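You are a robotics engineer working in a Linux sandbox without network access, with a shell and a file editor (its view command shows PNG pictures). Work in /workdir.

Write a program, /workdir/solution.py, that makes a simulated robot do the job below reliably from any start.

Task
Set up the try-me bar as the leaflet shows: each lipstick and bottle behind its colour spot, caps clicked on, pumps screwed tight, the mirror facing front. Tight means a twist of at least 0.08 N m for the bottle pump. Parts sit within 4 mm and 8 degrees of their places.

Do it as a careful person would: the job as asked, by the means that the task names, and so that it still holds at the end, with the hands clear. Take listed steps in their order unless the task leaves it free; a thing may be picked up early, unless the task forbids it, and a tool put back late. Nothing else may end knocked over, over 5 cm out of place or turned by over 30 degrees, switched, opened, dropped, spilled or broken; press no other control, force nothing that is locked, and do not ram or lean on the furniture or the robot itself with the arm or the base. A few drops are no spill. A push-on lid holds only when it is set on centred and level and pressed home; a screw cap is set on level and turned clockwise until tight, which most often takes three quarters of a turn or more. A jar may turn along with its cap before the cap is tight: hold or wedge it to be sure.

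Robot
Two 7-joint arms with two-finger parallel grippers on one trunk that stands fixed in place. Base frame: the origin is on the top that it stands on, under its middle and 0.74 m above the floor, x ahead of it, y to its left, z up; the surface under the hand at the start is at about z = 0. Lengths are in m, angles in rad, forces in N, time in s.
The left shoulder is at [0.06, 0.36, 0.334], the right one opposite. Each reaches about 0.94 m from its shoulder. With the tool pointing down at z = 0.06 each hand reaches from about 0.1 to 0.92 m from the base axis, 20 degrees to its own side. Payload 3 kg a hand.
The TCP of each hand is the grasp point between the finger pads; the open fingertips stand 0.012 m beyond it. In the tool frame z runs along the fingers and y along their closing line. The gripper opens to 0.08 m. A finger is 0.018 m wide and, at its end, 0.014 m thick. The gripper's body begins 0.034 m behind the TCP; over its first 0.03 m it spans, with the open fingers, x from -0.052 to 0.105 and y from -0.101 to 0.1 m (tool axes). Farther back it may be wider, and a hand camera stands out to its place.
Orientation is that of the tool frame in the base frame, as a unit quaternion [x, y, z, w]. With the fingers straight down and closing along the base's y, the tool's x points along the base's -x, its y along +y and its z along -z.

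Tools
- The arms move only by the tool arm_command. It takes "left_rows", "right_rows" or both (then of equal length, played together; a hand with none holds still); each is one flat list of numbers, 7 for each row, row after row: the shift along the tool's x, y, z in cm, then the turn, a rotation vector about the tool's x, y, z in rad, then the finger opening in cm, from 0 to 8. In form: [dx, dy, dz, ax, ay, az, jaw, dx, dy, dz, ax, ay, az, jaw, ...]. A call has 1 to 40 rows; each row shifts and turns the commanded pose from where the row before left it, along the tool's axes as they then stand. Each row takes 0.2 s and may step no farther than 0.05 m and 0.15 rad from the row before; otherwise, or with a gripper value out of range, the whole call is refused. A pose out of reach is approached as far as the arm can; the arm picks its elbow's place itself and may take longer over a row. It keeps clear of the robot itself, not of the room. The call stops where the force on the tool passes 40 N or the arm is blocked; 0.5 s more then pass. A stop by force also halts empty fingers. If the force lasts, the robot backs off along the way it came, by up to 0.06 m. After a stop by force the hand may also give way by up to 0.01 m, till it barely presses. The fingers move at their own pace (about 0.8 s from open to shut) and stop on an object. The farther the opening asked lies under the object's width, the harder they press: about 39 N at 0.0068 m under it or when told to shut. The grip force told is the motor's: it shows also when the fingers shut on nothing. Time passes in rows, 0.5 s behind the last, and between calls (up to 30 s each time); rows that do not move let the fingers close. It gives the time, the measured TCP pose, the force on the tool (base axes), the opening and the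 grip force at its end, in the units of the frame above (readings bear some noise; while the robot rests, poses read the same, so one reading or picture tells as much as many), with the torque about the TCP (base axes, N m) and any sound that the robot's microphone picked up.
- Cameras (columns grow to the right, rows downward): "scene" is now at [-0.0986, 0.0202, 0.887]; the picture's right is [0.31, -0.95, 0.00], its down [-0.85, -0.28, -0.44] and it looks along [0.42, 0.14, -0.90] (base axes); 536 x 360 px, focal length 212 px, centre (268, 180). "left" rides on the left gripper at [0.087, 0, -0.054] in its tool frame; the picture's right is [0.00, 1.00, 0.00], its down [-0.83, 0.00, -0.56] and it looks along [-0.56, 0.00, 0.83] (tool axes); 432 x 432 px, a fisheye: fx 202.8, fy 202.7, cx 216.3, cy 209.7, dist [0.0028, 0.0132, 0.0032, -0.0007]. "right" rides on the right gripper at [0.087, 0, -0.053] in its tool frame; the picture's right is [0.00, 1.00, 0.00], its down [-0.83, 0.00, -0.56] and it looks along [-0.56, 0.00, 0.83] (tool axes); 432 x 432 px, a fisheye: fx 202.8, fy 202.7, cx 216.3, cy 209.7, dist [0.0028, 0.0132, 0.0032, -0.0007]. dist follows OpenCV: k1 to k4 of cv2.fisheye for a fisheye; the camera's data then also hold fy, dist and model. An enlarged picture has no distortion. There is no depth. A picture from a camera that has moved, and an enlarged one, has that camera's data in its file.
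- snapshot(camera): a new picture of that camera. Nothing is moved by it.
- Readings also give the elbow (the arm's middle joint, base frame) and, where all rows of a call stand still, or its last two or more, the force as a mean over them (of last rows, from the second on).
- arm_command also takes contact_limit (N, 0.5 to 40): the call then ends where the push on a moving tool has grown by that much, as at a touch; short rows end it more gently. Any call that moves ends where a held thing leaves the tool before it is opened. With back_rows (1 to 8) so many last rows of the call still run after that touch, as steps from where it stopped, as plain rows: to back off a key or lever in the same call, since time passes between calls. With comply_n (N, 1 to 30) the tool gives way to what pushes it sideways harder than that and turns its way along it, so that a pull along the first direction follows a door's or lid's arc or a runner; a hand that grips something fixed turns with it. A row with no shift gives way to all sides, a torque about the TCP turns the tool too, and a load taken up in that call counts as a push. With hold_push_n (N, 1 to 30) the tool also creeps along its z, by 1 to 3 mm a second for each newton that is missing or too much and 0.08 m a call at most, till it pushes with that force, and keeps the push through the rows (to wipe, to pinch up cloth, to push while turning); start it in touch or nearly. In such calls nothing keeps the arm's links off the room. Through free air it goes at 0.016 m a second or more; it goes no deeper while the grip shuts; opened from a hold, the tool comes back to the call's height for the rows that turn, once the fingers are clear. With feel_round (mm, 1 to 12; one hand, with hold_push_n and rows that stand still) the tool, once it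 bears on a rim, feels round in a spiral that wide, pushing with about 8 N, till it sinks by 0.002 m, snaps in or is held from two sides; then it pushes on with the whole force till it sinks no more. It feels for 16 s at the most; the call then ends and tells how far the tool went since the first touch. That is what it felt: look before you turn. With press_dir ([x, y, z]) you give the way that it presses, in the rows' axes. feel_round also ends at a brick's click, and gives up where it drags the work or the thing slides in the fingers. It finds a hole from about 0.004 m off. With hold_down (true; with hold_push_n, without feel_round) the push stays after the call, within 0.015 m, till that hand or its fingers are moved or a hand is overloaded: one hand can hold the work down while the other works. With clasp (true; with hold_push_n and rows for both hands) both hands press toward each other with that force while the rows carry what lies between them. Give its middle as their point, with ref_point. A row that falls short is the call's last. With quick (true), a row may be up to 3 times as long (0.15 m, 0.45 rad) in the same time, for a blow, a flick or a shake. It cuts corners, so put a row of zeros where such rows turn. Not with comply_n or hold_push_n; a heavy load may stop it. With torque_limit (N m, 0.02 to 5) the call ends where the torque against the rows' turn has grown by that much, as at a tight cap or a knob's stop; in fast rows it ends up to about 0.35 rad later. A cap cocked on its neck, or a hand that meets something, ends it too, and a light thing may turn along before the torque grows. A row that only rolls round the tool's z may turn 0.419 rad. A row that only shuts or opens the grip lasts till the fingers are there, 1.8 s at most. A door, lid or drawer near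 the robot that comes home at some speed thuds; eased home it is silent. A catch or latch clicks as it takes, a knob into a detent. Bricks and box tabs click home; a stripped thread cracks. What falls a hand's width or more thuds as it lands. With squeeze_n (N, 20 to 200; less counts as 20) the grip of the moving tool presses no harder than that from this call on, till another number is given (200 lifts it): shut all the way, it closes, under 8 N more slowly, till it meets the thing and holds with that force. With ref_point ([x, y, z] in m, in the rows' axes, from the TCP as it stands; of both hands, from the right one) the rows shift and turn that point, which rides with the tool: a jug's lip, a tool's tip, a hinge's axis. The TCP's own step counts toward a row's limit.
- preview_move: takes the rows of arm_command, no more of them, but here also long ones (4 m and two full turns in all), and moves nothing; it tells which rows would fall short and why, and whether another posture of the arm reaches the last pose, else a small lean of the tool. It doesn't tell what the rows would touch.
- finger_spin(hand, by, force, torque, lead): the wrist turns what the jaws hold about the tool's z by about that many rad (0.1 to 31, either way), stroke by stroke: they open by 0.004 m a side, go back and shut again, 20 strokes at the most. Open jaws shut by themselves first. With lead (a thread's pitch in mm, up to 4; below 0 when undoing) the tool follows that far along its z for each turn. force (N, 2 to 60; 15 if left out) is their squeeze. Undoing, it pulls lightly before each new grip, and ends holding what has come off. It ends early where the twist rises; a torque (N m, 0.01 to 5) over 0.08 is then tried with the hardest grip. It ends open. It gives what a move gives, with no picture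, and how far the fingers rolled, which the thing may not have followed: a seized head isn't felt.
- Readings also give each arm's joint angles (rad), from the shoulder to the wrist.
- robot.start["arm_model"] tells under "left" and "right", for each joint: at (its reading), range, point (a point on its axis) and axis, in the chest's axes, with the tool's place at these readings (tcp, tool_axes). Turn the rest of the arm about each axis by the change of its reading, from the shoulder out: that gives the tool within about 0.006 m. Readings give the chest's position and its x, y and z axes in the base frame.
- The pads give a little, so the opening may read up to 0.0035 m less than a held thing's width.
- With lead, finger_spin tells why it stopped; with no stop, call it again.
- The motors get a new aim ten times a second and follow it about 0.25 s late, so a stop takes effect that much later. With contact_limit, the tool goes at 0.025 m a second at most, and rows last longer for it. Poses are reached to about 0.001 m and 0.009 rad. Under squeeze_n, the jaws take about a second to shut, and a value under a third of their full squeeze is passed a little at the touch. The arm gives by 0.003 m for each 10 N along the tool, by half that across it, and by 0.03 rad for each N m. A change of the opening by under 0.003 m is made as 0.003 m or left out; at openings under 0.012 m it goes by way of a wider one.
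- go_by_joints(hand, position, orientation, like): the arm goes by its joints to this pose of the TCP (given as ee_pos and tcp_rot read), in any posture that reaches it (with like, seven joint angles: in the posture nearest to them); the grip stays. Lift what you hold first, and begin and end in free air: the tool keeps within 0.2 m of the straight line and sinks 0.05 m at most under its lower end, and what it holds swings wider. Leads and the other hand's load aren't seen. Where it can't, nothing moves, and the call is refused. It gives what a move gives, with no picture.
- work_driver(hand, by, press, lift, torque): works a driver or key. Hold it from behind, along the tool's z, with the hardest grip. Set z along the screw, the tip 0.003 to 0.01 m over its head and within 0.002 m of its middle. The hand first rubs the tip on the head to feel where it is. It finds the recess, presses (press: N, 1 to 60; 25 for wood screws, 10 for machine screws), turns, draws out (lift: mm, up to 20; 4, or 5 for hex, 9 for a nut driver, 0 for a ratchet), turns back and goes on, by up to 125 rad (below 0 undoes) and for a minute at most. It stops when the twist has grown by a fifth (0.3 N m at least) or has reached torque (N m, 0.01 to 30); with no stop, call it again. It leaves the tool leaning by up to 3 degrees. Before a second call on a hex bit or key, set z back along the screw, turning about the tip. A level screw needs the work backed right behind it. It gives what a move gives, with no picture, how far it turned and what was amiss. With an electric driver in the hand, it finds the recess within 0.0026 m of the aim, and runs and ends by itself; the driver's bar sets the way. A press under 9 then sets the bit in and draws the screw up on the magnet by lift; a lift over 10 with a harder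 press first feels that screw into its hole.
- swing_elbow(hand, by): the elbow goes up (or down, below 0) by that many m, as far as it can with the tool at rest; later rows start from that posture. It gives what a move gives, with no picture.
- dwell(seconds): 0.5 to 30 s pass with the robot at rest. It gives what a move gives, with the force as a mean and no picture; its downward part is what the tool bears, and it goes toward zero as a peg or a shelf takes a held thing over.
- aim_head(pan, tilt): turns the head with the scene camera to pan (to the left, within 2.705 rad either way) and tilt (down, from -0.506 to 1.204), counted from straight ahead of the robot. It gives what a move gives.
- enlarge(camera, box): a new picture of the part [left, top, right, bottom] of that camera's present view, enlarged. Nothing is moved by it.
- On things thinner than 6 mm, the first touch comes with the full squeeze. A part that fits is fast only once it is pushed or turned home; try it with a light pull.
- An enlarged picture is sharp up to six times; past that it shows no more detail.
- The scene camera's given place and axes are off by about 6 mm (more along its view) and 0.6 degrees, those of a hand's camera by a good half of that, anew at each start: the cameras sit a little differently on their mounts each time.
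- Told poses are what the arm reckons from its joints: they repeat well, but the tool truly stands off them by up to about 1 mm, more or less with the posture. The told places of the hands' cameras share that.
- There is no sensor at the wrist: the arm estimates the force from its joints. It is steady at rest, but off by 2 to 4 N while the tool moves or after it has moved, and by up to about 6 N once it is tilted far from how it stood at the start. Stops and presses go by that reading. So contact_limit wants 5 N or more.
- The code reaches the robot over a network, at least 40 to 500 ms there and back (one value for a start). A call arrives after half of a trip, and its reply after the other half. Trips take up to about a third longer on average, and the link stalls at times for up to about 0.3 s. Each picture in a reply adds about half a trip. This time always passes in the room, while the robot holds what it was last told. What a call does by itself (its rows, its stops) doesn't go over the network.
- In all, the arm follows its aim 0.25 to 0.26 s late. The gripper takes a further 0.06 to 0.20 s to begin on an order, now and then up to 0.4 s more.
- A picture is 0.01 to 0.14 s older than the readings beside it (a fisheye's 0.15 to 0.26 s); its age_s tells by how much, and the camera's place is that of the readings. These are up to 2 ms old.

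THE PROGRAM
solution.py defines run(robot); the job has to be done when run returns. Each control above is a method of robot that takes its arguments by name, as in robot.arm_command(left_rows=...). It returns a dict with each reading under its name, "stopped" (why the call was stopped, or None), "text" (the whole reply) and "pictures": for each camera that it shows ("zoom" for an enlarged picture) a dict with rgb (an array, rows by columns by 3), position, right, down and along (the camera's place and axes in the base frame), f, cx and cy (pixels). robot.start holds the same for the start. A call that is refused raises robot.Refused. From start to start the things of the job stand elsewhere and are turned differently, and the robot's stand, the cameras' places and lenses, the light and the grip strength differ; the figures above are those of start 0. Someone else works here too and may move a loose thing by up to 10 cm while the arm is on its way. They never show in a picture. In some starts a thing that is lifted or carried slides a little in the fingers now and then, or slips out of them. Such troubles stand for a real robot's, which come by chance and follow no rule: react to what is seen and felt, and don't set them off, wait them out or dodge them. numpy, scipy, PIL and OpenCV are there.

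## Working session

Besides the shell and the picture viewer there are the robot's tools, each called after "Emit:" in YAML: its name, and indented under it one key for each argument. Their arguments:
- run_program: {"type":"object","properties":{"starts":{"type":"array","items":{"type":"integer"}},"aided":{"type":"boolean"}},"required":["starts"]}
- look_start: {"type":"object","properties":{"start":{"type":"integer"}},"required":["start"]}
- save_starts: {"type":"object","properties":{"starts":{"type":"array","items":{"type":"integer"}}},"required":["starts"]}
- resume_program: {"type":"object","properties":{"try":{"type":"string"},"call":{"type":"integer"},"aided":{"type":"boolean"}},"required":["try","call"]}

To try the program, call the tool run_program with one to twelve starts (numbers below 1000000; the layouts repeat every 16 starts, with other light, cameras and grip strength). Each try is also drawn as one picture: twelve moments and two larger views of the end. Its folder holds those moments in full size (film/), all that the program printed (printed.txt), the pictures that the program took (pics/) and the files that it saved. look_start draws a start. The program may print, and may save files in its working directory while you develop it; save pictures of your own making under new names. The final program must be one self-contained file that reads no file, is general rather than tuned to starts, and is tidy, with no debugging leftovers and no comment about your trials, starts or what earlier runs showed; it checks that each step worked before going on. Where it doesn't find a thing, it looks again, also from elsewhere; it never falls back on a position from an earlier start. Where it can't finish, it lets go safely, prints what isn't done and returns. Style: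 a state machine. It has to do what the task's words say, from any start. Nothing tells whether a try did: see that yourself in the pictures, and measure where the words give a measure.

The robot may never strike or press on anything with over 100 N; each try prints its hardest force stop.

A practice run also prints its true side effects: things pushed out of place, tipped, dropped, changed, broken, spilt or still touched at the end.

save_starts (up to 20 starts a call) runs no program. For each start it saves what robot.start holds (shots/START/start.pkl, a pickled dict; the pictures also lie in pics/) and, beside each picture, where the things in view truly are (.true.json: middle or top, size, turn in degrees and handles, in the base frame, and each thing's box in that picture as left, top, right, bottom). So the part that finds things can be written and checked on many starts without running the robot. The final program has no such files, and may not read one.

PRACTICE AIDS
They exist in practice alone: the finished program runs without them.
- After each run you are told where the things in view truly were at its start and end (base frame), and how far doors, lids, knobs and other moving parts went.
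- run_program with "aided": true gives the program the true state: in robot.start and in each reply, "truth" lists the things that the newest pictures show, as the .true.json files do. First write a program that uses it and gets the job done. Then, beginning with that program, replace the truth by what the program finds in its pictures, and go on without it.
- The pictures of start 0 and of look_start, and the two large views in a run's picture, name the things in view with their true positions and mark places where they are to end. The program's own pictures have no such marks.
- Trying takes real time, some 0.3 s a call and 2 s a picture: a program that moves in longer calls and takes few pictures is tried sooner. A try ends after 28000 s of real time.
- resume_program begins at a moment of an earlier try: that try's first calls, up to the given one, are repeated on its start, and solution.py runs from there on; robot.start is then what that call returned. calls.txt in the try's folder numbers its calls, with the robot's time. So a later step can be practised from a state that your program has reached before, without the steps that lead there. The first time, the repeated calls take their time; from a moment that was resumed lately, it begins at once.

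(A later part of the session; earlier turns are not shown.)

```bash
cd /workdir; cat src/p3*.py src/p4*.py
```

```text
# ---------------------------------------------------------------- the robot

DOWN = pose(turn=(0, np.pi, 0))
CAMERA_MOUNT = pose((0.087, 0, -0.0535), (0, -0.595, 0)) @ upright(yaw=np.pi / 2)
WIDE_OPEN = 0.08
ROW_LIMIT = 40
WRIST_BEHIND, WRIST_ASIDE, WRIST_NEAREST, WRIST_FARTHEST, WRIST_TWIST = 0.207, 0.088, 0.306, 0.76, 2.65
UNDER_WRIST = np.array([(x, y, 0.8 * max(np.hypot(x, y) - 0.08, 0) - 0.06) for x, y, _ in spread_over(0.18, 0.03)])
PLAIN_POSE, PLAIN_JOINTS = upright(0.48, 0, 0.45) @ DOWN, (-0.25, 0.0, 2.05, 0.0, 1.35, 0.0)
STAND = Shape([Round(106, 0, 50), Block(150, 56, 40, 125)]), np.eye(4)


class Setback(Exception):
    """A step did not go as planned; the job takes stock and tries again."""


@functools.lru_cache
def hand_shape(opening):
    """The gripper, open by so many mm, with its camera and the wrist, in the tool's frame."""
    fingers = [Block(width, outer - inner, low, high, y=side * (opening + outer + inner) / 2)
               for side in (-1, 1)
               for width, inner, outer, low, high in ((18, 0, 15, -7, 12), (20, 6, 21, -15, -7), (21, 9, 27, -34, -15))]
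    return Shape([*fingers, Block(46, 206, -55, -34)],
                 soft=[Block(64, 206, -110, -55), Block(28, 34, -91, -50, x=-42), Block(40, 32, -90, -60, x=93),
                       Block(18, 32, -60, -52, x=91), Block(50, 14, -105, -72, x=55), Block(50, 180, -165, -110),
                       Round(112, -290, -110)])


def limb(a, b, thickness):
    """The shape and the pose of a link that runs from the point a to the point b."""
    way, cap = unit(b - a), 0.4 * thickness
    return (Shape([Round(thickness, -cap, norm(b - a) / MM + cap)]),
            pose(a, unit(np.cross((0, 0, 1), way)) * np.arccos(way[2])))


def steps_between(A, B, stride, swing=0.0):
    """The poses along the straight way from A to B, which turns by swing about the vertical."""
    turn = turn_of(inverse(A) @ upright(yaw=-swing) @ B)
    n = int(max(norm(B[:3, 3] - A[:3, 3]) / stride, (norm(turn) + abs(swing)) / (4 * stride))) + 1
    return [pose(A[:3, 3] + (B - A)[:3, 3] * share, (0, 0, swing * share)) @ pose(-A[:3, 3]) @ A @ pose(turn=turn * share)
            for share in np.arange(1, n + 1) / n]


class Camera:
    """One of the robot's cameras. mend corrects its told pose; white is the table's colour in it."""

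    def __init__(self, robot, name):
        self.robot, self.name = robot, name
        self.whole = robot.snapshot(camera=name)["pictures"][name]
        self.mend, self.white = np.eye(4), np.full(3, 180.0)

    def enlarge(self, *groups):
        """One view from an enlarged picture of each group of pixels."""
        size, pictures = np.array(self.whole["rgb"].shape[1::-1]), []
        for pixels in groups:
            low = np.clip(pixels.min(0), 0, size - 24)
            box = [float(v) for v in (*low, *np.clip(pixels.max(0), low + 24, size))]
            pictures.append(self.robot.enlarge(camera=self.name, box=box)["pictures"]["zoom"])
        return View(stitched(pictures) if len(pictures) > 1 else pictures[0], self.mend, self.white)


class Rig:
    """The robot with its newest readings, what it has heard, its two arms and its scene camera.

    wall is the pose of the wall ahead, which counts as out of reach till it has been seen.
    """

    def __init__(self, robot):
        self.robot, self.heard, self.wall = robot, "", upright(2.0)
        self.readings = robot.aim_head(pan=0.1, tilt=1.08)
        self.camera = Camera(robot, "scene")
        self.arms = [Arm(self, "left"), Arm(self, "right")]

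    def act(self, control, **arguments):
        self.readings = getattr(self.robot, control)(**arguments)
        self.heard += self.readings["text"].partition("heard:")[2].partition("\n")[0]
        return self.readings

    def look(self, *groups):
        """A view of these groups of points from the scene camera, which knows what the robot hides."""
        whole = View(self.camera.whole, self.camera.mend, self.camera.white)
        view = self.camera.enlarge(*(whole.project(points) for points in groups))
        return view.behind([STAND, *(part for arm in self.arms for part in arm.body())])


class Arm:
    """One arm with its gripper and camera; aim is the pose and jaw the opening that it was last told.

    doubts lists the poses that it had trouble with, each with the cost of trying it again.
    """

    def __init__(self, rig, side):
        self.rig, self.side = rig, side
        self.sign = 1 if side == "left" else -1
        self.shoulder = np.array([0.06, 0.36 * self.sign, 0.334])
        self.column = limb(self.shoulder * (1, 1, 0), self.shoulder, 190)
        self.camera = Camera(rig.robot, side)
        self.aim, self.jaw, self.doubts = self.tool, WIDE_OPEN, []

    def reading(self, name):
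        return np.array(self.rig.readings[f"{self.side}_{name}"])

    @property
    def tool(self):
        return pose(self.reading("ee_pos"), Rotation.from_quat(self.reading("tcp_rot")).as_rotvec())

    @property
    def opening(self):
        return float(self.reading("opening"))

    @property
    def holding(self):
        return self.jaw == 0 and self.opening > 2 * MM

    def body(self):
        elbow, wrist = self.reading("elbow"), apply(self.tool, (0, 0, -WRIST_BEHIND))
        return [self.column, limb(self.shoulder, elbow, 220), limb(elbow, wrist, 220),
                (hand_shape(round(self.opening / MM)), self.tool)]

    def posture(self, T):
        """The wrist's distance and bearing from the shoulder, and its twist from the middle of its range."""
        x, y = (T[..., k, 3] - WRIST_BEHIND * T[..., k, 2] - self.shoulder[k] for k in (0, 1))
        bearing, heading = np.arctan2(y, x), np.arctan2(-T[..., 0, 1], T[..., 1, 1])
        return np.hypot(x, y), bearing, wrapped(heading - bearing + self.sign * np.pi / 4)

    def wall_room(self, T):
        """The room to spare between the wall and the wrist, which needs more of it as the hand leans."""
        return self.rig.wall[0, 3] - T[..., 0, 3] + WRIST_BEHIND * T[..., 0, 2] - 0.07 - 0.1 * norm(T[..., :2, 2])

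    def underside(self, T):
        """The low points of the wrist and the forearm, which hang the lower the more the fingers point outward."""
        bearing, along = self.posture(T)[1], T[:3, 2]
        out = np.array([np.cos(bearing), np.sin(bearing), 0])
        sag = 0.1 * norm(along[:2]) * np.clip(0.35 + along @ out / 0.3, -0.5, 1)
        back = unit((out @ along) * along - out) * (1, 1, 0)
        points = apply(T, (0, 0, -WRIST_BEHIND)) + WRIST_ASIDE * back - (0, 0, sag) + UNDER_WRIST
        return points[points[:, 2] < 0.15]

    def within_reach(self, T):
        """The pose T, moved away from the shoulder or the wall if it is too near to them."""
        distance, bearing, _ = self.posture(T)
        T = upright(*max(WRIST_NEAREST - distance, 0) * np.array([np.cos(bearing), np.sin(bearing)])) @ T
        hand_room = self.rig.wall[0, 3] - apply(T, hand_shape(0).skin(20 * MM))[:, 0].max() - 15 * MM
        return upright(min(self.wall_room(T), hand_room, 0)) @ T

    def route(self, start, goal, level, stride):
        """The poses on the way up to the level, across round the shoulder, and down to the goal."""
        A, B = (raised(T, max(level - T[2, 3], 0)) for T in (start, goal))
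        across = steps_between(A, B, stride, sum(self.posture(B)[1:]) - sum(self.posture(A)[1:]))
        path = [start, A, A, *map(self.within_reach, across[:-1]), B, B, goal, goal]
        return [T for pair in zip(path, path[1:]) for T in steps_between(*pair, 1.05 * stride)]

    def rows(self, poses):
        rows = []
        for A, B in zip([self.aim, *poses], poses):
            step = inverse(A) @ B
            rows += [*step[:3, 3] * 100, *turn_of(step), self.jaw * 100]
        return {f"{self.side}_rows": [float(v) for v in rows]}

    def reaches(self, poses):
        """Whether the arm could follow these poses."""
        return "every row is in reach" in self.rig.robot.preview_move(**self.rows(poses[:ROW_LIMIT]))["text"]

    def play(self, poses, **options):
        """Plays one row for each pose. Returns the reply; the aim follows where the arm stopped short."""
        held = self.holding
        reply = self.rig.act("arm_command", **self.rows(poses), **options)
        miss = inverse(poses[-1]) @ self.tool
        short = norm(miss[:3, 3]) > 2.5 * MM or norm(turn_of(miss)) > 0.025
        self.aim = self.tool if short or reply["stopped"] else poses[-1]
        if held and (not self.holding or "left the tool" in str(reply["stopped"])):
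            raise Setback(f"the {self.side} hand has lost what it held")
        return reply

    def follow(self, poses):
        """Moves through free air."""
        for first in range(0, len(poses), ROW_LIMIT):
            stretch = poses[first:first + ROW_LIMIT]
            stopped = self.play(stretch)["stopped"]
            miss = inverse(stretch[-1]) @ self.tool
            if stopped or norm(miss[:3, 3]) > 12 * MM or norm(turn_of(miss)) > 0.05:
                raise Setback(f"the {self.side} arm did not get there ({stopped or 'out of reach'})")

    def move(self, goal):
        self.follow([*steps_between(self.aim, goal, 0.025), goal])

    def swing(self, bearing):
        """Lifts the hand high and swings it round the shoulder to this bearing, in the arm's plain posture."""
        now = self.posture(self.aim)[1]
        bearings = np.linspace(now, bearing, int(abs(bearing - now) / 1.4) + 2)
        poses = [upright(*self.shoulder[:2], 0, b) @ PLAIN_POSE for b in bearings]
        if norm((self.aim - poses[0])[:3, 3]) > 20 * MM:
            try:
                self.follow(self.route(self.aim, poses[0], 0.33, 0.035))
            except Setback:
                if self.tool[2, 3] < 0.3:
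                    raise
        for b, T in zip(bearings[1:], poses[1:]):
            joints = [float(-self.sign * b), *PLAIN_JOINTS]
            if np.abs(self.reading("joint angles") - joints).max() > 0.2:
                self.rig.act("go_by_joints", hand=self.side, position=T[:3, 3].tolist(), like=joints,
                             orientation=Rotation.from_matrix(T[:3, :3]).as_quat().tolist())
                self.aim = self.tool

    def park(self):
        self.swing(1.6 * self.sign)

    def settle(self, goal, point=(0, 0, 0)):
        """Moves to the goal, then nudges the tool till this point of it is where the goal puts it."""
        self.move(goal)
        for _ in range(4):
            miss = inverse(self.tool) @ goal
            if norm((apply(miss, point) - point) * (1, 1, 0.5)) < 0.4 * MM and norm(turn_of(miss)) < 0.01:
                break
            self.play([self.aim @ pose(0.8 * miss[:3, 3], 0.8 * turn_of(miss))])
        self.aim = goal

    def feel_down(self, depth, force):
        """Goes straight down by depth or till the push has grown by force. Returns the reply."""
        return self.play(steps_between(self.aim, raised(self.aim, -depth), max(2 * MM, depth / 35)),
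                         contact_limit=force)

    def sink_to(self, level, beyond=0.0):
        """Goes gently down to the level, and beyond, unless it bears on something. Returns how far it is short."""
        for force in (6, 9):
            if self.tool[2, 3] > level + 2 * MM:
                self.feel_down(self.aim[2, 3] - level + beyond, force)
        return self.tool[2, 3] - level

    def grip(self, opening, squeeze=200):
        self.jaw = min(opening, WIDE_OPEN)
        self.rig.act("arm_command", **self.rows([self.aim] * 2), squeeze_n=squeeze)

    def look(self, points):
        """A view of these points from the hand's camera, which knows what the robot hides."""
        lens, q = self.camera.whole, apply(inverse(self.tool @ CAMERA_MOUNT @ self.camera.mend), points)
        angle = np.minimum(np.arctan2(norm(q[:, :2]), q[:, 2]), 0.9)
        bent = angle * np.polyval([*lens["dist"][::-1], 1], angle ** 2)
        view = self.camera.enlarge(unit(q[:, :2]) * bent[:, None] * lens["f"] + (lens["cx"], lens["cy"]))
        return view.behind([STAND, self.column, (Shape(hand_shape(round(self.opening / MM)).drawn), self.tool)])


# ---------------------------------------------------------------- the things of the job

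@dataclass(eq=False)
class Paint:
    """A colour: its hue and the hue's spread in degrees, and the range of its depth."""
    hue: float
    spread: float
    palest: float
    deepest: float

    def matches(self, view, points):
        hue, depth = view.colours(points)
        beyond = depth - depth.clip(self.palest, self.deepest)
        return np.exp(-(wrapped(hue - self.hue, 360) / self.spread) ** 4 - (beyond / 0.04) ** 2)


class Speckle:
    """The look of a bundle of swabs: light, colourless and full of fine detail."""

    @staticmethod
    def matches(view, points):
        around = view.project(points)[..., None, :] + spread_over(4, 4)[:, :2]
        light = (sample(view.rgb, around) / view.white).mean((-2, -1)) > 0.35
        return (sample(view.detail, around).min(-1) / 0.04 - 0.7).clip(0, 1) * light * (view.colours(points)[1] < 0.1)


class Shade:
    """The look of clear plastic: colourless, and a little darker than the table all round it."""

    @staticmethod
    def matches(view, points):
        ring = circle(0, 0, 0, 26 * MM, 12 * MM)[0]
        inside, around = (sample(view.tone, view.project(points[..., None, :] + r)).mean(-1) for r in (ring / 5, ring))
        darker = np.percentile(around, 40, -1) - inside.mean(-1)
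        return (darker / 0.05).clip(0, 1) * (darker < 0.45) * (view.colours(points)[1] < 0.16)


@dataclass(eq=False)
class Kind:
    """A sort of thing. stance is its pose over its place on the table; standing so, it shows its paint between
    the heights painted (mm). However it lies, it shows the paint badge at the points badged.

    The fingers hold it by its width, with squeeze (N) at most: from above at one of the heights grips (mm),
    from the side at one of the heights waists.
    """
    name: str
    shape: Shape
    stance: np.ndarray = None
    paint: Paint = None
    painted: tuple = ()
    badge: Paint = None
    badged: np.ndarray = None
    width: float = 0.0
    grips: tuple = ()
    waists: tuple = ()
    squeeze: float = 200


def on_axis(*heights):
    return np.outer(heights, (0, 0, MM))


BAR_TOP = 32
GOLD = Paint(77, 9, 0.5, 1.4)
LIPSTICK_COLUMNS, BOTTLE_COLUMNS = (-99, -33, 33, 99), (-112, -46)
SPOTS = ([Round(21.5, BAR_TOP, BAR_TOP, x, -56) for x in LIPSTICK_COLUMNS]
         + [Round(18.6, BAR_TOP, BAR_TOP, x, 8) for x in BOTTLE_COLUMNS])
SPOT_PLACES = np.array([spot.middle for spot in SPOTS])
LIPSTICK_SHAPE = Shape([Block(19.1, 19.1, 0, 35.8), Round(15, 35.8, 50.6)], soft=[Round(12.5, 50.6, 71)], period=np.pi / 2)
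BOTTLE_SHAPE = Shape([Block(36, 36, 0, 61.6), Round(18, 61.6, 72.7)], [Round(11.7, 72.7, 72.7)], period=np.pi / 2, step=2 * MM)

BAR = Kind("bar", Shape([], [*SPOTS, Block(290, 144, BAR_TOP, BAR_TOP)], [Block(290, 144, 0, BAR_TOP)], step=3 * MM))
LEAFLET = Kind("leaflet", Shape([], [Block(420, 297, 0, 0, y=148.5)], [Block(420, 297, -40, 0, y=148.5)], step=8 * MM),
               pose((0, 0, 4 * MM), (60 * DEG, 0, 0)))
HOLDER = Kind("pump holder", Shape([Block(110, 50, 0, 56)], period=np.pi, step=4 * MM), upright())
REST = Kind("mirror rest", Shape([Block(96, 50, 0, 22)], period=np.pi, step=4 * MM), upright())
BOTTLES = [Kind(f"{name} bottle", BOTTLE_SHAPE, upright(), paint, (48, 62), paint,
                np.concatenate([on_axis(64, 70), corners_of((-16, -16, 2), (16, 16, 60)) * MM]),
                width=36 * MM, grips=(54, 60, 64), waists=(46, 28))
           for name, paint in (("buff", Paint(62, 8, 0.3, 0.48)), ("pecan", Paint(62, 7, 0.56, 0.8)))]
LIPSTICKS = [Kind(f"{name} lipstick", LIPSTICK_SHAPE, upright(), paint, (8, 66), paint, on_axis(18, 5, 31, 55, 64),
                  width=19.5 * MM, grips=(41,), waists=(31, 14))
             for name, paint in (("ruby", Paint(26, 12, 0.55, 1.7)), ("coral", Paint(51, 9, 0.62, 1.4)),
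                                 ("petal", Paint(5, 15, 0.3, 0.52)), ("plum", Paint(-32, 22, 0.17, 0.8)))]
PUMP = Kind("pump", Shape([Round(24.7, 0, 19.5), Round(15.4, 26.3, 39), Round(4, -48, 0)], [], [Round(9, 19.5, 26.3)], 0),
            upright(z=56 * MM), GOLD, (3, 17), GOLD, on_axis(10, 4, 16),
            width=25 * MM, grips=(14.5, 17.5, 21), waists=(12,))
MIRROR = Kind("mirror", Shape([Block(70, 6, 0, 124)], period=np.pi, step=4 * MM, wobbles=True),
              pose((0, 0, 4 * MM), (-3 * DEG, 0, 0)), Paint(7, 16, 0.13, 0.33), (122, 125), Paint(5, 22, 0.11, 0.42),
              np.concatenate([on_axis(12, 122.5), *(on_axis(2, 42, 82, 122.5) + (x * MM, 0, 0) for x in (-33.5, 33.5))]),
              width=6 * MM, grips=(110, 116), waists=(98, 66, 34))
POT = Kind("swab pot", Shape([Round(36.2, 1, 57.6)], [Round(33, 57.6, 57.6)], [Round(30, 57.6, 78)], 0),
           upright(), Speckle, (64, 76), Speckle, on_axis(69),
           width=36 * MM, grips=(51, 58), waists=(48, 28), squeeze=25)
CAP = Kind("cap", Shape([Round(21, 0, 40.8)], [Round(21, 5.5, 5.5)], period=0),
           upright(), Shade, (8, 36), Paint(75, 9, 0.3, 1.4),
           np.concatenate([on_axis(3), circle(0, 0, 3 * MM, 9.5 * MM, 10 * MM)[0]]),
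           width=20.5 * MM, grips=(32, 40), waists=(32, 16), squeeze=25)
WALL = Shape([], [Block(0, 200, 0, 0, y=y) for y in range(-400, 500, 200)], [Block(20, 1500, 500, 500, x=10)], step=8 * MM)
MIRROR_IN_REST = Shape([Block(69, 6, 18, 125), Block(96, 50, -4, 18)], step=4 * MM)
PUMP_SEATS = (-32 * MM, 32 * MM)
```

```bash
cd /workdir; cat src/p5*.py
```

```text
# ---------------------------------------------------------------- finding things

CELL = 5 * MM
TABLE_TOP = np.dstack(np.meshgrid(np.arange(0.06, 0.72, CELL), np.arange(-0.58, 0.62, CELL), 0.0))
ROOM = TABLE_TOP[:, :, None] + np.outer(np.arange(12, 130, 15), (0, 0, MM))
ALIKE_AGAIN, ALIKE, ALIKE_FALLEN, ALIKE_PERHAPS, ALIKE_STILL = 0.52, 0.42, 0.36, 0.28, 0.12


def peaks(response, apart, floor, most):
    """The rows and the columns of the highest local maxima."""
    rows, columns = np.nonzero((response >= cv2.dilate(response, disc(apart))) & (response > floor))
    order = np.argsort(-response[rows, columns])[:most]
    return rows[order], columns[order]


def find_bar(view):
    """The bar's pose, from its pattern of bright spots on black, or None."""
    cell, low, high = 2 * MM, TABLE_TOP[0, 0], TABLE_TOP[-1, -1]
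    grid = np.dstack(np.meshgrid(np.arange(low[0], high[0], cell), np.arange(low[1], high[1], cell), BAR_TOP * MM))
    plan = sample(view.tone, view.project(grid)).max(-1)
    spotty = (cv2.erode(plan, disc(3)) - cv2.dilate(plan, disc(8) - np.pad(disc(7), 1))).clip(0)
    near_spot = np.minimum(cv2.dilate(spotty, disc(2)), 0.3)
    best, most = None, 1.3
    for a, b in itertools.permutations(grid[peaks(blurred(spotty, 1.5), 5, 0.02, 40)][:, :2], 2):
        if abs(norm(b - a) - norm(SPOT_PLACES[3] - SPOT_PLACES[0])) < 10 * MM:
            T = upright(*(a + b) / 2, yaw=np.arctan2(*(b - a)[::-1])) @ upright(y=-SPOT_PLACES[0, 1])
            score = sample(near_spot, (apply(T, SPOT_PLACES) - low)[:, :2] / cell).sum()
            if score > most:
                best, most = T, score
    return None if best is None else fit_resting([view], BAR.shape, best, 4 * MM)


def find_leaflet(view):
    guesses = [upright(0.5, 0, 0, yaw * DEG) @ LEAFLET.stance for yaw in range(-114, -65, 2)]
    T = search_edges([view], LEAFLET.shape, guesses, spread_over(0.3, 6 * MM, (0.6, 0, 0)), 3 * MM)
    return fit_edges([view], LEAFLET.shape, T, reaches=(6, 4, 2))


def find_wall(view, leaflet):
    """The pose of the wall, from its foot line; if that does not show, it may be right behind the leaflet."""
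    nearest, view = upright(LEAFLET.shape.around(leaflet, 0)[:, 0].max()), view.behind([(LEAFLET.shape, leaflet)])
    T = search_edges([view], WALL, [nearest], np.outer(np.arange(-5, 100), (2 * MM, 0, 0)), 2 * MM)
    T = fit_edges([view], WALL, T, (1, 0, 0, 0, 0, 1), (4, 3))
    return T @ upright(-6 * MM) if outline_share([view], WALL, T) > 0.5 else nearest


def spots_seen(view, bar, reach):
    """The bar's spots that the view shows clearly: the place of each on the bar, and its pixel."""
    bar = fit_resting([view], BAR.shape, bar, 2 * reach)
    for spot in (Shape([spot], period=0) for spot in SPOTS):
        T = fit_resting([view], spot, bar, reach)
        if outline_share([view], spot, T) > 0.55:
            yield spot.middle, view.project(apply(T, spot.middle))


def calibrate(camera, views, bar, doubt):
    """Mends the camera, and its views, from the bar's spots. Returns the bar's pose, which may be off by doubt."""
    def bar_at(x):
        return bar @ upright(x[6], x[7], 0, x[8])

    def misses(x):
        for view in views:
            view.camera = view.told @ pose(x[:3], x[3:6])
        return np.concatenate([x[:3] / (6 * MM), x[3:6] / (0.6 * DEG), x[6:] / doubt,
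                               *((view.project(apply(bar_at(x), spot)) - pixel) * view.pixel(apply(bar, spot)) / (0.3 * MM)
                                 for view, spot, pixel in sights)])

    best = np.zeros(9)
    for reach in (15 * MM, 6 * MM, 3 * MM):
        sights = [(view, *sight) for view in views for sight in spots_seen(view, bar_at(best), reach)]
        best = least_squares(misses, best, x_scale=MM, loss="soft_l1", f_scale=reach / MM).x
        met = (norm(misses(best)[9:].reshape(-1, 2)) < 3).sum()
    if met < 3.5 * len(views):
        raise Setback(f"the {camera.name} camera does not show the bar well enough")
    colours = np.concatenate([view.rgb[::4, ::4].reshape(-1, 3) for view in views])
    camera.mend = pose(best[:3], best[3:6])
    camera.white[:] = np.median(colours[colours.sum(1) > np.median(colours.sum(1))], 0)
    return bar_at(best)


def spot_order(views, bar, kinds, spots):
    """The kinds in the order of the spots that have their colours."""
    spots = apply(bar, spots)
    matches = [sum(kind.paint.matches(view, spots) * view.shows(spots) for view in views) for kind in kinds]
    return [kinds[k] for k in linear_sum_assignment(np.log(np.transpose(matches) + 1e-9), maximize=True)[1]]


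def painted_places(views, kind):
    """The places on the table over which the views agree that this kind's paint shows."""
    levels, paint, most = np.linspace(*kind.painted, 4) * MM + kind.stance[2, 3], kind.paint, 40
    found, count = np.zeros((2, *TABLE_TOP.shape[:2]))
    for view, level in itertools.product(views, levels):
        framed = view.frames(TABLE_TOP + (0, 0, level))
        found[framed] += paint.matches(view, TABLE_TOP[framed] + (0, 0, level))
        count += framed
    return TABLE_TOP[peaks(blurred(found / (count + len(levels) / 2), 1), 5, 0.06, most)]


def likeness(views, kind, T):
    """How well the views bear out that a thing of this kind has about the pose T, from 0 to 1."""
    share = np.mean([outline_share([view], kind.shape, fit_edges([view], kind.shape, T, reaches=(2, 1)))
                     for view in views])
    if kind.paint is None:
        return share
    axis = apply(T, np.outer(np.linspace(*kind.painted, 12), (0, 0, MM)))
    faces = [axis + 0.35 * kind.width * unit(np.cross(np.cross(T[:3, 2], view.eye - axis), T[:3, 2])) for view in views]
    return share * np.sqrt(0.1 + 1.8 * np.mean([kind.paint.matches(*pair) for pair in zip(views, faces)]))


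def right_way_round(views, T):
    """The mirror's pose T, turned or upended if the views show its glass elsewhere than this pose puts it."""
    def pinkness(T, low, high):
        face = apply(T, np.concatenate([on_axis(*np.linspace(low, high, 4)) + (x * MM, 0, 0) for x in range(-20, 21, 10)]))
        sides = [-unit(view.eye - face.mean(0)) @ T[:3, 1] for view in views]
        return np.array([(side, (MIRROR.badge.matches(view, face[view.shows(face)]) - 0.5).sum())
                         for side, view in zip(sides, views)]).T

    middle = pose(MIRROR.shape.middle)
    side, pink = pinkness(T, 34, 90)
    if (side * np.abs(side)) @ pink > 0:
        T = T @ upright(yaw=np.pi)
    (side, top), (_, foot) = pinkness(T, 104, 118), pinkness(T, 6, 20)
    if side.clip(0) ** 2 @ (top - foot) > 1:
        T = T @ middle @ DOWN @ inverse(middle)
    return T


@functools.lru_cache
def attitudes(kind):
    """The ways in which a fallen thing may be turned, as poses that put its first badged point at the origin."""
    rolls = np.arange(0, max(kind.shape.period - DEG, DEG), (15 if kind is MIRROR else 30) * DEG)
    leans = np.arange(0, 136 if kind in BOTTLES else 181, 15) * DEG
    return [upright(yaw=yaw) @ pose(turn=(lean, 0, 0)) @ upright(yaw=roll) @ pose(-kind.badged[0])
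            for lean, roll in itertools.product(leans, rolls)
            for yaw in np.linspace(0, 2 * np.pi, max(round(28 * np.sin(lean)), 1), endpoint=False)]


def fallen_guesses(views, kind, room, votes, lead):
    """The likeliest poses of a thing whose badge shows near the lead, going by the votes over the room."""
    shape, cell = kind.shape, room[1, 0, 0, 0] - room[0, 0, 0, 0]
    stride = round(norm(shape.high - shape.low) / (25 * cell))
    votes = ndimage.maximum_filter(votes, 3 if stride > 1 else 1)
    near = norm(room - lead) < max(np.ptp(kind.badged, axis=0)) + 25 * MM
    near &= ndimage.maximum_filter(votes, 9) > 0.5 * votes[near].max()
    anchors = room[::stride, ::stride, ::stride][near[::stride, ::stride, ::stride]]
    shares, guesses = [], []
    for T in attitudes(kind):
        cells = np.int32((apply(T, kind.badged) + anchors[:, None] - room[0, 0, 0]) / cell + 0.5)
        foot = anchors[:, 2] + apply(T, shape.skin(6 * MM))[:, 2].min()
        share = votes[tuple(cells.clip(0, np.array(votes.shape) - 1).T)].mean(0)
        shares.append(share * (foot > -stride * cell) * (foot < 62 * MM))
    least = 0.7 * np.max(shares, initial=0)
    for T, share in zip(attitudes(kind), shares):
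        best = [k for k in np.argsort(-share)[:400] if share[k] > least]
        if best:
            scores = edge_scores(views, shape, pose(anchors[best[0]]) @ T, anchors[best] - anchors[best[0]],
                                 max(stride * cell / 2, 1.2 * MM)) * np.sqrt(share[best])
            guesses.append((scores.max(), pose(anchors[best][scores.argmax()]) @ T))
    return [T for _, T in sorted(guesses, key=lambda guess: -guess[0])[:16]]


def fit_fallen(views, kind, T):
    """Fits a thing that may lie any way to the views. Returns its likeness and its pose."""
    shape = kind.shape
    for reach in np.geomspace(norm(shape.high - shape.low) / (16 * MM), 0.6, 8):
        T = fit_edges(views, shape, T, (1, 1, 1, 1, 1, shape.period > 0), [reach], T @ pose(shape.middle))
    foot = apply(T, shape.skin(2 * MM))[:, 2].min()
    badge = np.mean([kind.badge.matches(view, apply(T, kind.badged)) for view in views])
    alike = np.mean([outline_share([view], shape, T) for view in views]) * np.sqrt(min(1.5 * badge, 1)) * (foot > -4 * MM)
    if lean_of(T) < 4 * DEG and not shape.wobbles:
        T = upright(*apply(T, shape.middle), yaw_of(T)) @ pose(-shape.middle)
        alike = max(alike, likeness(views, kind, T) * ALIKE_FALLEN / ALIKE_AGAIN * (foot > -4 * MM))
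    elif shape.period == 0:
        T = T @ upright(yaw=np.arctan2(T[2, 1], T[2, 0]))
    for level in (0, BAR_TOP * MM):
        if abs(foot - level) < 2.5 * MM:
            T = raised(T, level - foot)
    return alike, right_way_round(views, T) if kind is MIRROR else T


@dataclass(eq=False)
class Thing:
    """A thing on the table. While it is lost or in a hand, its pose is None and trace is its last pose.

    moves counts how often it was moved aside, misses how often it was sought in vain.
    """
    kind: Kind
    pose: np.ndarray = None
    trace: np.ndarray = None
    moves: int = 0
    misses: int = 0

    def lose(self):
        if self.pose is not None:
            self.pose, self.trace = None, self.pose

    @property
    def fallen(self):
        return lean_of(self.pose) > 7 * DEG or abs(self.pose[2, 3] - self.kind.stance[2, 3]) > 5 * MM


class Table:
    """What is known to be where, and the room that other, unknown things take up."""

    def __init__(self):
        self.things = [Thing(kind) for kind in (BAR, LEAFLET, *BOTTLES[::-1], *LIPSTICKS, HOLDER, PUMP, PUMP,
                                                MIRROR, REST, POT, CAP, CAP, CAP, CAP)]
        self.bar, self.leaflet = self.things[:2]
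        self.cluttered, self.clutter = None, np.zeros((0, 3))

    def known(self, kind):
        return [thing for thing in self.things if thing.kind is kind and thing.pose is not None]

    def lost(self, kind):
        return [thing for thing in self.things if thing.kind is kind and thing.pose is None]

    def screens(self, *but):
        return [(thing.kind.shape, thing.pose) for thing in self.things if thing.pose is not None and thing not in but]

    def fits(self, thing, T):
        """Whether the other things leave room for this thing's middle in the pose T."""
        shape = thing.kind.shape
        core = apply(T, shape.solids[0].middle)
        return all(other.distance(apply(inverse(at), core)) > 0.6 * shape.solids[0].half.min()
                   for other, at in self.screens(thing)) or thing.kind in (MIRROR, REST)

    def showing(self, views, thing, T):
        """The sharpest few views that would show most of the thing in the pose T."""
        shape = thing.kind.shape.solids[0]
        body = apply(T, corners_of(shape.middle - 0.7 * shape.half, shape.middle + 0.9 * shape.half))
        views = [view.behind(self.screens(thing)) for view in views
                 if view.frames(body).all() and view.pixel(body[0]) < 1.7 * MM]
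        views = sorted((view for view in views if view.shows(body).sum() >= 4), key=lambda view: view.pixel(body[0]))
        return views[:3]

    def measure(self, views, thing, T, reach, turns=(0,)):
        """Looks for the thing near the pose T. Returns its likeness (None if hidden) and its pose."""
        views = self.showing(views, thing, T)
        if not views:
            return None, T
        T = fit_resting(views, thing.kind.shape, T, reach, turns)
        if thing.kind is MIRROR and right_way_round(views, T)[:3, 1] @ T[:3, 1] < 0:
            T = fit_resting(views, MIRROR.shape, upright(*T[:2, 3], 0, yaw_of(T) + np.pi) @ MIRROR.stance, 10 * MM)
        return likeness(views, thing.kind, T), T

    def share_seen(self, views, thing, T):
        """How much of the thing's outline the sharpest few views show near the pose T."""
        shape = thing.kind.shape
        views = [view.behind(self.screens(thing)) for view in views if view.frames(apply(T, shape.corners)).mean() > 0.7]
        views = sorted((view for view in views if len(view.outline(shape, T)[0]) > 25), key=lambda view: view.pixel(T[:3, 3]))
        return np.mean([outline_share([view], shape, fit_resting([view], shape, T, MM)) for view in views[:3]] or 0)

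    def strange_room(self, views):
        """For each place and level, the share of the views that show something unknown there."""
        votes = np.zeros((*ROOM.shape[:-1], 2))
        for view in views:
            framed = view.frames(ROOM)
            votes[framed] += sample(view.behind(self.screens()).strange(), view.project(ROOM[framed]))
        return votes[..., 1] / (votes[..., 0] + 0.15)

    def guesses(self, views, thing):
        """Poses near which a lost thing may stand, likeliest first, each with a reach and turns to search."""
        kind, turns = thing.kind, np.arange(0, thing.kind.shape.period + DEG, 8 * DEG)
        if kind.paint is None and thing.trace is not None:
            yield thing.trace, 0.11, turns
        if kind is PUMP:
            for holder, seat in itertools.product(self.known(HOLDER), PUMP_SEATS):
                yield holder.pose @ upright(seat) @ kind.stance, 5 * MM, turns
        elif kind is HOLDER:
            for place in painted_places(views, PUMP):
                yield pose(place), 44 * MM, turns
        elif kind is MIRROR:
            for place in painted_places(views, kind):
                T = pose(place) @ kind.stance
                near = [view for view in views if view.shows(apply(T, MIRROR_IN_REST.corners)).mean() > 0.6]
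                yield fit_resting(near[:4], MIRROR_IN_REST, T, 48 * MM, np.arange(0, 360, 8) * DEG), 5 * MM, [0]
        elif kind is REST:
            for mirror in self.known(MIRROR):
                yield upright(*mirror.pose[:2, 3], 0, yaw_of(mirror.pose)), 5 * MM, [0]
        elif kind is CAP:
            filled = self.strange_room(views)[..., :3].mean(-1)
            for place in TABLE_TOP[peaks(blurred(filled, 1.4) - blurred(filled, 4), 4, 0.1, 40)]:
                yield pose(place), 14 * MM, turns
        else:
            for place in painted_places(views, kind):
                yield pose(place), 14 * MM, turns

    def search(self, views):
        """Looks all over the views for lost things that stand upright; a doubtful find is only a trace."""
        for kind in dict.fromkeys(thing.kind for thing in self.things[2:] if thing.pose is None):
            lost = self.lost(kind)
            finds = (self.measure(views, lost[0], *guess) for guess in self.guesses(views, lost[0])
                     if self.fits(lost[0], guess[0]))
            finds = list(itertools.islice((find for find in finds if find[0] is not None), 2 + 3 * len(lost)))
            for alike, T in sorted(finds, key=lambda find: -find[0]):
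                if lost and alike > ALIKE_PERHAPS and self.fits(lost[0], T):
                    thing = lost.pop()
                    thing.pose = T
                    if alike < (ALIKE if thing.trace is None or kind.badge is None else ALIKE_AGAIN):
                        thing.lose()

    def badge_votes(self, views, kind, points):
        """For each point, how well the views agree that this kind's badge shows there, on no known thing."""
        coloured = [*self.screens(self.bar, *self.known(REST), *self.known(HOLDER)), (Shape(SPOTS), self.bar.pose)]
        found, count = np.zeros((2, *points.shape[:-1]), np.float32)
        for view in views:
            framed = view.frames(points)
            unexplained = sample(view.behind(coloured).unexplained(), view.project(points[framed]))
            found[framed] += unexplained * kind.badge.matches(view, points[framed])
            count[framed] += unexplained
        return (found - 0.5).clip(0) / (count + 0.5)

    def leads(self, views, thing):
        """The few points where a lost thing is likeliest to be."""
        room = TABLE_TOP[:, :, None] + on_axis(*range(4, 85, 6))
        votes = ndimage.gaussian_filter(self.badge_votes(views, thing.kind, room), 0.7)
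        traces = [] if thing.trace is None else [apply(thing.trace, thing.kind.shape.middle)]
        for trace in traces:
            votes /= 1 + (norm((room - trace)[..., :2]) / 0.3) ** 2
        rows, columns = peaks(votes.max(-1), 10, 0.02, 3)
        return [*room[rows, columns, votes[rows, columns].argmax(-1)], *traces]

    def clear_share(self, thing, T):
        """The share of the thing's surface that would lie outside of the other things in the pose T."""
        skin = apply(T, thing.kind.shape.skin(6 * MM))
        return np.all([shape.distance(apply(inverse(at), skin)) > -3 * MM for shape, at in self.screens(thing)], 0).mean()

    def identify(self, views, thing, lead):
        """Takes the pose of a lost thing, whichever way it lies, from close views of the lead."""
        kind, half = thing.kind, norm(thing.kind.shape.high - thing.kind.shape.low)
        ticks = [np.arange(low, high, 2 * MM) for low, high in zip((*lead[:2] - half, 0), (*lead[:2] + half, 0.14))]
        room = np.stack(np.meshgrid(*ticks, indexing="ij"), -1)
        votes, views = self.badge_votes(views, kind, room), [view.behind(self.screens()) for view in views]
        finds = [fit_fallen(views, kind, T) for T in fallen_guesses(views, kind, room, votes, lead)]
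        alike, T = max(((alike * self.clear_share(thing, T), T) for alike, T in finds),
                       key=lambda find: find[0], default=(0, None))
        self.last = alike, T
        if alike > ALIKE_FALLEN:
            thing.pose = T

    def review(self, views, things, least):
        """Loses those of the things that the views should show, but show with less than this likeness."""
        for thing in things:
            showing = self.showing(views, thing, thing.pose)
            if showing and likeness(showing, thing.kind, thing.pose) < least:
                thing.lose()

    def review_bar(self, views):
        """Finds the bar again if it has moved."""
        poses = itertools.chain([self.bar.pose], map(find_bar, views[::-1]))
        self.bar.pose = next((T for T in poses if T is not None and self.share_seen(views, self.bar, T) > 0.5), self.bar.pose)

    def map_clutter(self, views):
        """Notes the room that bulky unknown things take up, less what has become known since."""
        if self.cluttered is None:
            self.cluttered = np.minimum.accumulate(self.strange_room(views) > 0.6, -1)
        filled = ndimage.binary_opening(self.cluttered, np.ones((4, 4, 1)))
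        for shape, T in self.screens():
            filled[filled] = shape.distance(apply(inverse(T), ROOM[filled])) > 25 * MM
        bulky = ndimage.binary_opening(filled, np.ones((7, 7, 1)))
        self.cluttered = ndimage.binary_propagation(bulky, mask=filled)
        self.clutter = ROOM[self.cluttered] + (0, 0, 15 * MM)
```

```bash
cd /workdir; cat src/p6*.py
```

```text
# ---------------------------------------------------------------- planning

TILTS = np.array([0, 12, -12, 24, 36, 48]) * DEG
SIDE_TILTS = np.outer((1, -1), (34, 42, 50, 58, 74, 90, 106, 122, 138)).ravel() * DEG
ACROSS = upright(yaw=np.pi / 2)
JAW_SLACK, NEARLY_SHUT = 10 * MM, 1 * MM
LONGEST_ROLL, LONGEST_PUSH, RUN_UP = 20 * MM, 0.16, 3.5 * MM
STROKE = 1.0
STOP_COST, OUT_OF_REACH = 6, 60
WORK_AREA = Block(396, 1076, -100, 100, x=375, y=15)


@dataclass(eq=False)
class Place:
    """Where a thing belongs. seat is its pose in the bar's frame. Counted from there, it enters at the
    height entry, has to be well centred at the height rim, and rests at the height loose till it is
    fastened to the thing in the place on."""
    kind: Kind
    seat: np.ndarray
    entry: float
    rim: float
    loose: float = 0.0
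    on: "Place" = None
    thing: Thing = None
    done: bool = False
    setbacks: int = 0

    @property
    def name(self):
        return f"{self.kind.name} of the {self.on.name}" if self.on else self.kind.name


ASIDE = Place(None, None, 10 * MM, 16 * MM)
IN_REST = Place(None, None, 18 * MM, 18 * MM)
ROLLED, PUSHED = Place(None, None, 0, 0), Place(None, None, 0, 0)


def leaflet_steps(views, bar):
    """The places of the bar, step by step in the leaflet's order."""
    def pocket(kind, x, y, floor):
        depth = (BAR_TOP - floor) * MM
        return Place(kind, upright(x * MM, y * MM, floor * MM), depth, depth)

    bottles = [pocket(kind, x, 40, 10) for kind, x in zip(spot_order(views, bar, BOTTLES, SPOT_PLACES[4:]), BOTTLE_COLUMNS)]
    lipsticks = [pocket(kind, x, -28, 16)
                 for kind, x in zip(spot_order(views, bar, LIPSTICKS, SPOT_PLACES[:4]), LIPSTICK_COLUMNS)]
    pumps = [Place(PUMP, raised(bottle.seat, 62 * MM), 59 * MM, 11.3 * MM, 6 * MM, bottle) for bottle in bottles]
    caps = [Place(CAP, raised(lipstick.seat, 36 * MM), 35 * MM, 15 * MM, on=lipstick) for lipstick in lipsticks]
    return [bottles, pumps, [pocket(POT, 112, 40, 12)], [pocket(MIRROR, 36, 52, 10)], lipsticks, caps]


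class Relief:
    """How high the given points stand over each place of the table, with wider and wider margins."""

    CELL, LOW, SIZE = 2 * MM, np.array([-0.1, -0.8]), np.array([500, 800])
    ASIDE = np.array([2, 4, 6, 10, 16, 24]) * MM
    ABOVE = np.array([1, 2, 3, 6, 12, 20]) * MM
    COSTS = np.array([np.inf, 12, 6, 3, 2, 1])

    def __init__(self, points):
        layers = [np.zeros(self.SIZE, np.float32)]
        np.maximum.at(layers[0], self.cells(points), np.float32(points[:, 2]))
        for more in np.diff(self.ASIDE, prepend=0):
            layers.append(cv2.dilate(layers[-1], disc(round(more / self.CELL))))
        self.layers = np.dstack(layers[1:])

    def cells(self, points):
        return tuple(np.int32((points[:, :2] - self.LOW) / self.CELL).clip(0, self.SIZE - 1).T)

    def sunk(self, points):
        """For each margin aside, how far the points reach under the relief."""
        return (self.layers[self.cells(points)] - points[:, 2:]).max(0, initial=-1)

    def rise(self, points):
        """How far the points have to rise to be well clear."""
        return max(self.sunk(points)[-1], 45 * MM - points[:, 2].min()) + self.ABOVE[-1]

    def crowding(self, T, opening):
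        """A cost for the hand in the pose T that grows as it nears things; infinite where it would touch."""
        skin = hand_shape(round(opening / MM)).skin(8 * MM)
        points, tips = apply(T, skin), skin[:, 2] > 0
        near = (self.sunk(points[tips]) > -MM) | (self.sunk(points[~tips]) > -self.ABOVE)
        return self.COSTS[near].sum()

    def free_spots(self):
        """Places within easy reach that have much free table round them, well apart from each other."""
        places = TABLE_TOP[WORK_AREA.distance(TABLE_TOP) < -20 * MM]
        room = self.CELL * ndimage.distance_transform_edt(self.layers[..., 0] == 0)[self.cells(places)]
        while room.max() > 40 * MM:
            yield places[room.argmax()]
            room *= norm(places - places[room.argmax()]) > 0.13

    def blinds(self, T, point):
        """Whether something hides the point from the camera of a hand in the pose T."""
        return self.sunk(np.linspace((T @ CAMERA_MOUNT)[:3, 3], point, 30)[:-9])[0] > 0


def strain(arm, T):
    """A cost for the pose T, or for each of many, that grows towards the arm's limits; infinite beyond them."""
    distance, bearing, twist = arm.posture(T)
    lean, cant = np.arccos(-T[..., 2, 2].clip(-1, 1)), np.abs(T[..., 2, 1])
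    outward = np.arcsin((T[..., 0, 2] * np.cos(bearing) + T[..., 1, 2] * np.sin(bearing)).clip(-1, 1))
    nearest = np.maximum(WRIST_NEAREST - WRIST_ASIDE * (1 - np.cos(outward)), 0.11 + 0.55 * outward)
    spare = np.min([distance - nearest, (WRIST_FARTHEST - distance) / 5, (WRIST_TWIST - np.abs(twist)) / 10], 0)
    across = (-arm.sign * bearing - 1 + 1.2 * (lean - 0.5).clip(0)).clip(0)
    cost = 1.5 * np.exp(-spare / 0.025) + (6 + 30 * (lean - 0.5).clip(0)) * across + 10 * np.maximum(lean - 0.85, cant)
    for D, doubt in arm.doubts:
        cost += doubt * np.exp(-(((T - D)[..., :3, :] / (0.6, 0.6, 0.6, 25 * MM)) ** 2).sum((-2, -1)))
    beyond = (spare < 0) | (arm.wall_room(T) < 0) | (lean > 62 * DEG) | (cant > 0.45) | (cost > 0.7 * OUT_OF_REACH)
    return np.where(beyond, np.inf, cost)


def side_holds(kind):
    """The ways to hold a thing from the side: the tool's point and tilt, and a cost. The fingertips reach
    well past its axis, or only so far that they stay clear of what it lies on."""
    for (rank, height), tilt in itertools.product(enumerate(kind.waists), SIDE_TILTS):
        tips = 12 * MM * abs(np.sin(tilt)) + 9 * MM * abs(np.cos(tilt))
        for past in {min(kind.width / 2 - 1.5 * MM, tips), 8 * MM if kind is MIRROR else min(kind.width / 2 - 3 * MM, tips)}:
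            yield ACROSS @ upright(np.sign(tilt) * (tips - past), z=height * MM), tilt, 16 + 2 * rank + 0.5 * abs(past / MM - 8)
        if kind is MIRROR:
            yield upright(np.sign(tilt) * 22 * MM, z=height * MM), tilt, 14 + 2 * rank


@functools.lru_cache
def holds(kind, fallen=False):
    """The ways to hold a thing of this kind: the tool's pose in the thing's frame, each with a cost."""
    ways = [(upright(z=height * MM), tilt, rank + 1.5 * rank ** 2 + 8 * abs(tilt))
            for rank, height in enumerate(kind.grips) for tilt in TILTS]
    ways += [(ACROSS @ point, tilt, cost + 8) for point, tilt, cost in ways if kind is MIRROR]
    ways += side_holds(kind) if fallen else []
    hand, found = hand_shape(round(WIDE_OPEN / MM)), []
    for (point, tilt, cost), side in itertools.product(ways, (0, np.pi) if kind is MIRROR else (0,)):
        hold = upright(yaw=side) @ point @ DOWN @ pose(turn=(0, tilt, 0))
        if hand.distance(apply(inverse(hold), kind.shape.skin(2 * MM))).min() > 1.5 * MM:
            found.append((hold, cost + (tilt < 0)))
    return found


def span(kind, hold):
    """The width of the thing between the fingers."""
    return 2 * kind.shape.high[0] if kind is MIRROR and abs(hold[0, 1]) > 0.5 else kind.width


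@functools.lru_cache
def spins(kind):
    """The turns about its own axis that make no difference to a thing of this kind."""
    step = 2 * np.pi if kind is MIRROR else kind.shape.period or 15 * DEG
    return np.array([upright(yaw=yaw) for yaw in np.arange(0, 2 * np.pi - DEG, step)])


@dataclass
class Plan:
    """How a thing gets to the pose goal of a place; hold is the tool's pose in the thing's frame.
    With no goal, the thing is fastened where it is."""
    cost: float
    arm: Arm
    thing: Thing
    hold: np.ndarray
    place: Place
    goal: np.ndarray = None
    tries: int = 0

    @property
    def width(self):
        return span(self.thing.kind, self.hold)

    @property
    def opening(self):
        return NEARLY_SHUT if self.place in (ROLLED, PUSHED) else min(self.width + JAW_SLACK, WIDE_OPEN)


def lying_poses(thing, spot):
    """The poses in which a thing may be laid down on this spot, with the same side up as now."""
    over = np.copysign(np.pi / 2, thing.pose[2, 1])
    lying = pose((0, 0, thing.kind.width / 2), (over, 0, 0)) @ pose(-thing.kind.shape.middle)
    return [upright(*spot, yaw * DEG) @ lying for yaw in range(0, 360, 30)]


def rolling_touches(thing, way):
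    """The tool's poses with the shut fingertips on top of a round thing, ready to roll it this way, with costs."""
    shape, hand = thing.kind.shape, hand_shape(round(NEARLY_SHUT / MM)).skin(4 * MM)
    own, tips = Relief(apply(thing.pose, shape.skin(1.5 * MM))), hand[hand[:, 2] > 0]
    for turn in spins(thing.kind) @ DOWN:
        ahead = (apply(turn, tips) @ way).max() - 15 * MM
        T = pose(apply(thing.pose, shape.solids[0].middle) + ahead * way) @ turn
        yield raised(T, own.sunk(apply(T, tips))[0]), 8 * abs(np.prod(way @ turn[:3, :2]))


def pushing_touches(thing, way):
    """The tool's poses with the shut fingertips just behind a thing, ready to push it this way, with costs."""
    shape, hand = thing.kind.shape, hand_shape(round(NEARLY_SHUT / MM)).skin(4 * MM)
    middle, skin = apply(thing.pose, shape.solids[0].middle), apply(thing.pose, shape.skin(2 * MM))
    level = max(skin[:, 2].min(), 0) + (2 if thing.kind in (MIRROR, PUMP) else 4) * MM
    left, fingers = np.cross((0, 0, 1), way), hand[hand[:, 2] > -30 * MM]
    for yaw, tilt, aside in itertools.product(np.arange(0, 360, 15) * DEG, (0, 0.45, -0.45), (0, -0.8, 0.8)):
        half = (9 + 6 * abs(np.cos(yaw))) * MM
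        T = upright(*middle + aside * half * left, np.arctan2(way[1], way[0]) + yaw) @ DOWN @ pose(turn=(0, tilt, 0))
        T = raised(T, level - apply(T, fingers)[:, 2].min())
        points, face = apply(T, fingers), skin[np.abs((skin - T[:3, 3]) @ left) < half + 8 * MM]
        ahead = (face @ way).min() - (points[points[:, 2] < skin[:, 2].max()] @ way).max() - RUN_UP
        yield pose(ahead * way) @ T, 8 * (abs(aside) + abs(tilt) + abs(np.sin(2 * yaw))) + 45 * MM / half


def stroke(place, shift):
    """How the fingertips move to roll or to push a thing on by this shift."""
    return 1.5 * shift - (0, 0, MM) if place is ROLLED else shift + RUN_UP * unit(shift)


class Planner:
    """Plans what the arms can do with a thing, among the others that the relief shows."""

    def __init__(self, arms, relief, thing):
        self.arms, self.relief, self.thing = arms, relief, thing
        self.spins, self.holds, self.costs = spins(thing.kind), holds(thing.kind, thing.fallen), {}
        self.from_above = [abs(hold[2, 2]) < 0.3 for hold, _ in self.holds]

    def hand_costs(self, poses, opening):
        """The cost of having the hand in each of the poses, for each arm."""
        costs = np.array([strain(arm, poses) for arm in self.arms])
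        for k in np.flatnonzero(costs.min(0) < np.inf):
            crowding = self.relief.crowding(poses[k], opening)
            costs[:, k] += crowding + 3 * (crowding < np.inf and self.relief.blinds(poses[k], poses[k, :3, 3] - (0, 0, 24 * MM)))
        for arm, k in np.argwhere((costs < np.inf) & (poses[:, 2, 2] > -0.99)):
            if self.relief.sunk(self.arms[arm].underside(poses[k]))[-1] > -5 * MM:
                costs[arm, k] = np.inf
        return costs

    def grasp_costs(self, T):
        """The cost of having the open hand round the thing in the pose T, for each arm, hold and spin."""
        if T.tobytes() not in self.costs:
            self.costs[T.tobytes()] = np.stack(
                [awkward / 2 + self.hand_costs(T @ self.spins @ hold, span(self.thing.kind, hold) + JAW_SLACK)
                 for hold, awkward in self.holds], 1)
        return self.costs[T.tobytes()]

    def carries(self, *stages):
        """The plans to bring the thing on by way of one stop, a place and a pose, of each stage. Each plan is for
        the first move and bears the cost of all. At the last stop the camera is best kept in front."""
        taking, onward = self.grasp_costs(self.thing.pose), None
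        if taking.min() == np.inf or not all(stages):
            return []
        for stage in stages[::-1]:
            giving = np.array([self.grasp_costs(raised(T, place.loose)) for place, T in stage])
            if onward is None:
                giving += [2 * (1 + (self.spins @ hold)[:, 1, 0]) for hold, _ in self.holds]
            else:
                giving += STOP_COST + (giving + onward).min((1, 2, 3), keepdims=True)
            onward = giving.min((0, 3), keepdims=True)
        costs, plans = taking.min(-1) + giving.min(-1), []
        for stop, arm, way in np.argwhere(costs < np.inf):
            (place, goal), (hold, _) = stages[0][stop], self.holds[way]
            taken, given = self.spins[[taking[arm, way].argmin(), giving[stop, arm, way].argmin()]]
            plans.append(Plan(costs[stop, arm, way], self.arms[arm], self.thing, taken @ hold, place,
                              goal @ given @ inverse(taken)))
        return plans

    def beds(self, *more):
        """The stops at which the thing can be laid down: on the free spots of the table, and on these."""
        skin = self.thing.kind.shape.skin(6 * MM)
        return [(ASIDE, T) for spot in (*self.relief.free_spots(), *more) for T in lying_poses(self.thing, spot)
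                if self.relief.sunk(apply(T, skin))[-2] < 2 * MM]

    def clear_runs(self, way):
        """The distances that the lying thing can go this way and then be taken from above, each after its cost."""
        shape, T, relief = self.thing.kind.shape, self.thing.pose, self.relief
        skin, under = apply(T, shape.skin(4 * MM)) + (0, 0, MM), apply(T, [shape.solids[0].middle])
        under[0, 2] = skin[:, 2].min() - 5 * MM
        skin = skin[relief.layers[relief.cells(skin)][:, 2] < skin[:, 2]]
        for distance in np.arange(8 * MM, LONGEST_PUSH, 8 * MM):
            if not len(skin) or relief.sunk(skin + distance * way)[0] > 0 or relief.sunk(under + distance * way)[0] < 0:
                break
            if WORK_AREA.distance(under + distance * way) <= max(WORK_AREA.distance(under), 0):
                yield self.grasp_costs(pose(distance * way) @ T)[:, self.from_above].min() + distance / (8 * MM), distance

    def shifts(self):
        """The plans to bring a lying thing that the fingers cannot get round to free ground."""
        T = self.thing.pose
        if np.sin(lean_of(T)) < 0.5 or self.grasp_costs(T)[:, self.from_above].min() < np.inf:
            return
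        for angle in range(0, 360, 30):
            way = apply(upright(yaw=angle * DEG), unit(T[:3, 2] * (1, 1, 0)))
            cost, distance = min(self.clear_runs(way), default=(np.inf, 0))
            place, touches = PUSHED, pushing_touches
            if angle % 90:
                cost, distance = 1.5 * cost + 10, min(distance, 2 * LONGEST_ROLL)
            elif angle % 180 and not self.thing.kind.shape.period:
                place, touches, distance = ROLLED, rolling_touches, min(distance, LONGEST_ROLL)
            for touch, awkward in touches(self.thing, way) if cost < np.inf else ():
                track = np.linspace(touch, pose(stroke(place, distance * way)) @ touch, int(distance / (12 * MM)) + 2)
                costs = cost + awkward + self.hand_costs(track, NEARLY_SHUT).max(1)
                yield from (Plan(total, arm, self.thing, inverse(T) @ touch, place, pose(distance * way) @ T)
                            for arm, total in zip(self.arms, costs) if total < np.inf)

    def fastenings(self, place):
        """The plans to grip the thing, which sits loose in this place, with room for the strokes."""
        (hold, _), thing = self.holds[0], self.thing
        sweep = np.array([upright(yaw=-share * STROKE) @ hold for share in np.linspace(-0.2, 1.6, 7)])
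        for spin in self.spins:
            costs = self.hand_costs(thing.pose @ spin @ sweep, place.kind.width + JAW_SLACK).mean(1)
            yield from (Plan(cost, arm, thing, spin @ hold, place) for arm, cost in zip(self.arms, costs) if cost < np.inf)
```

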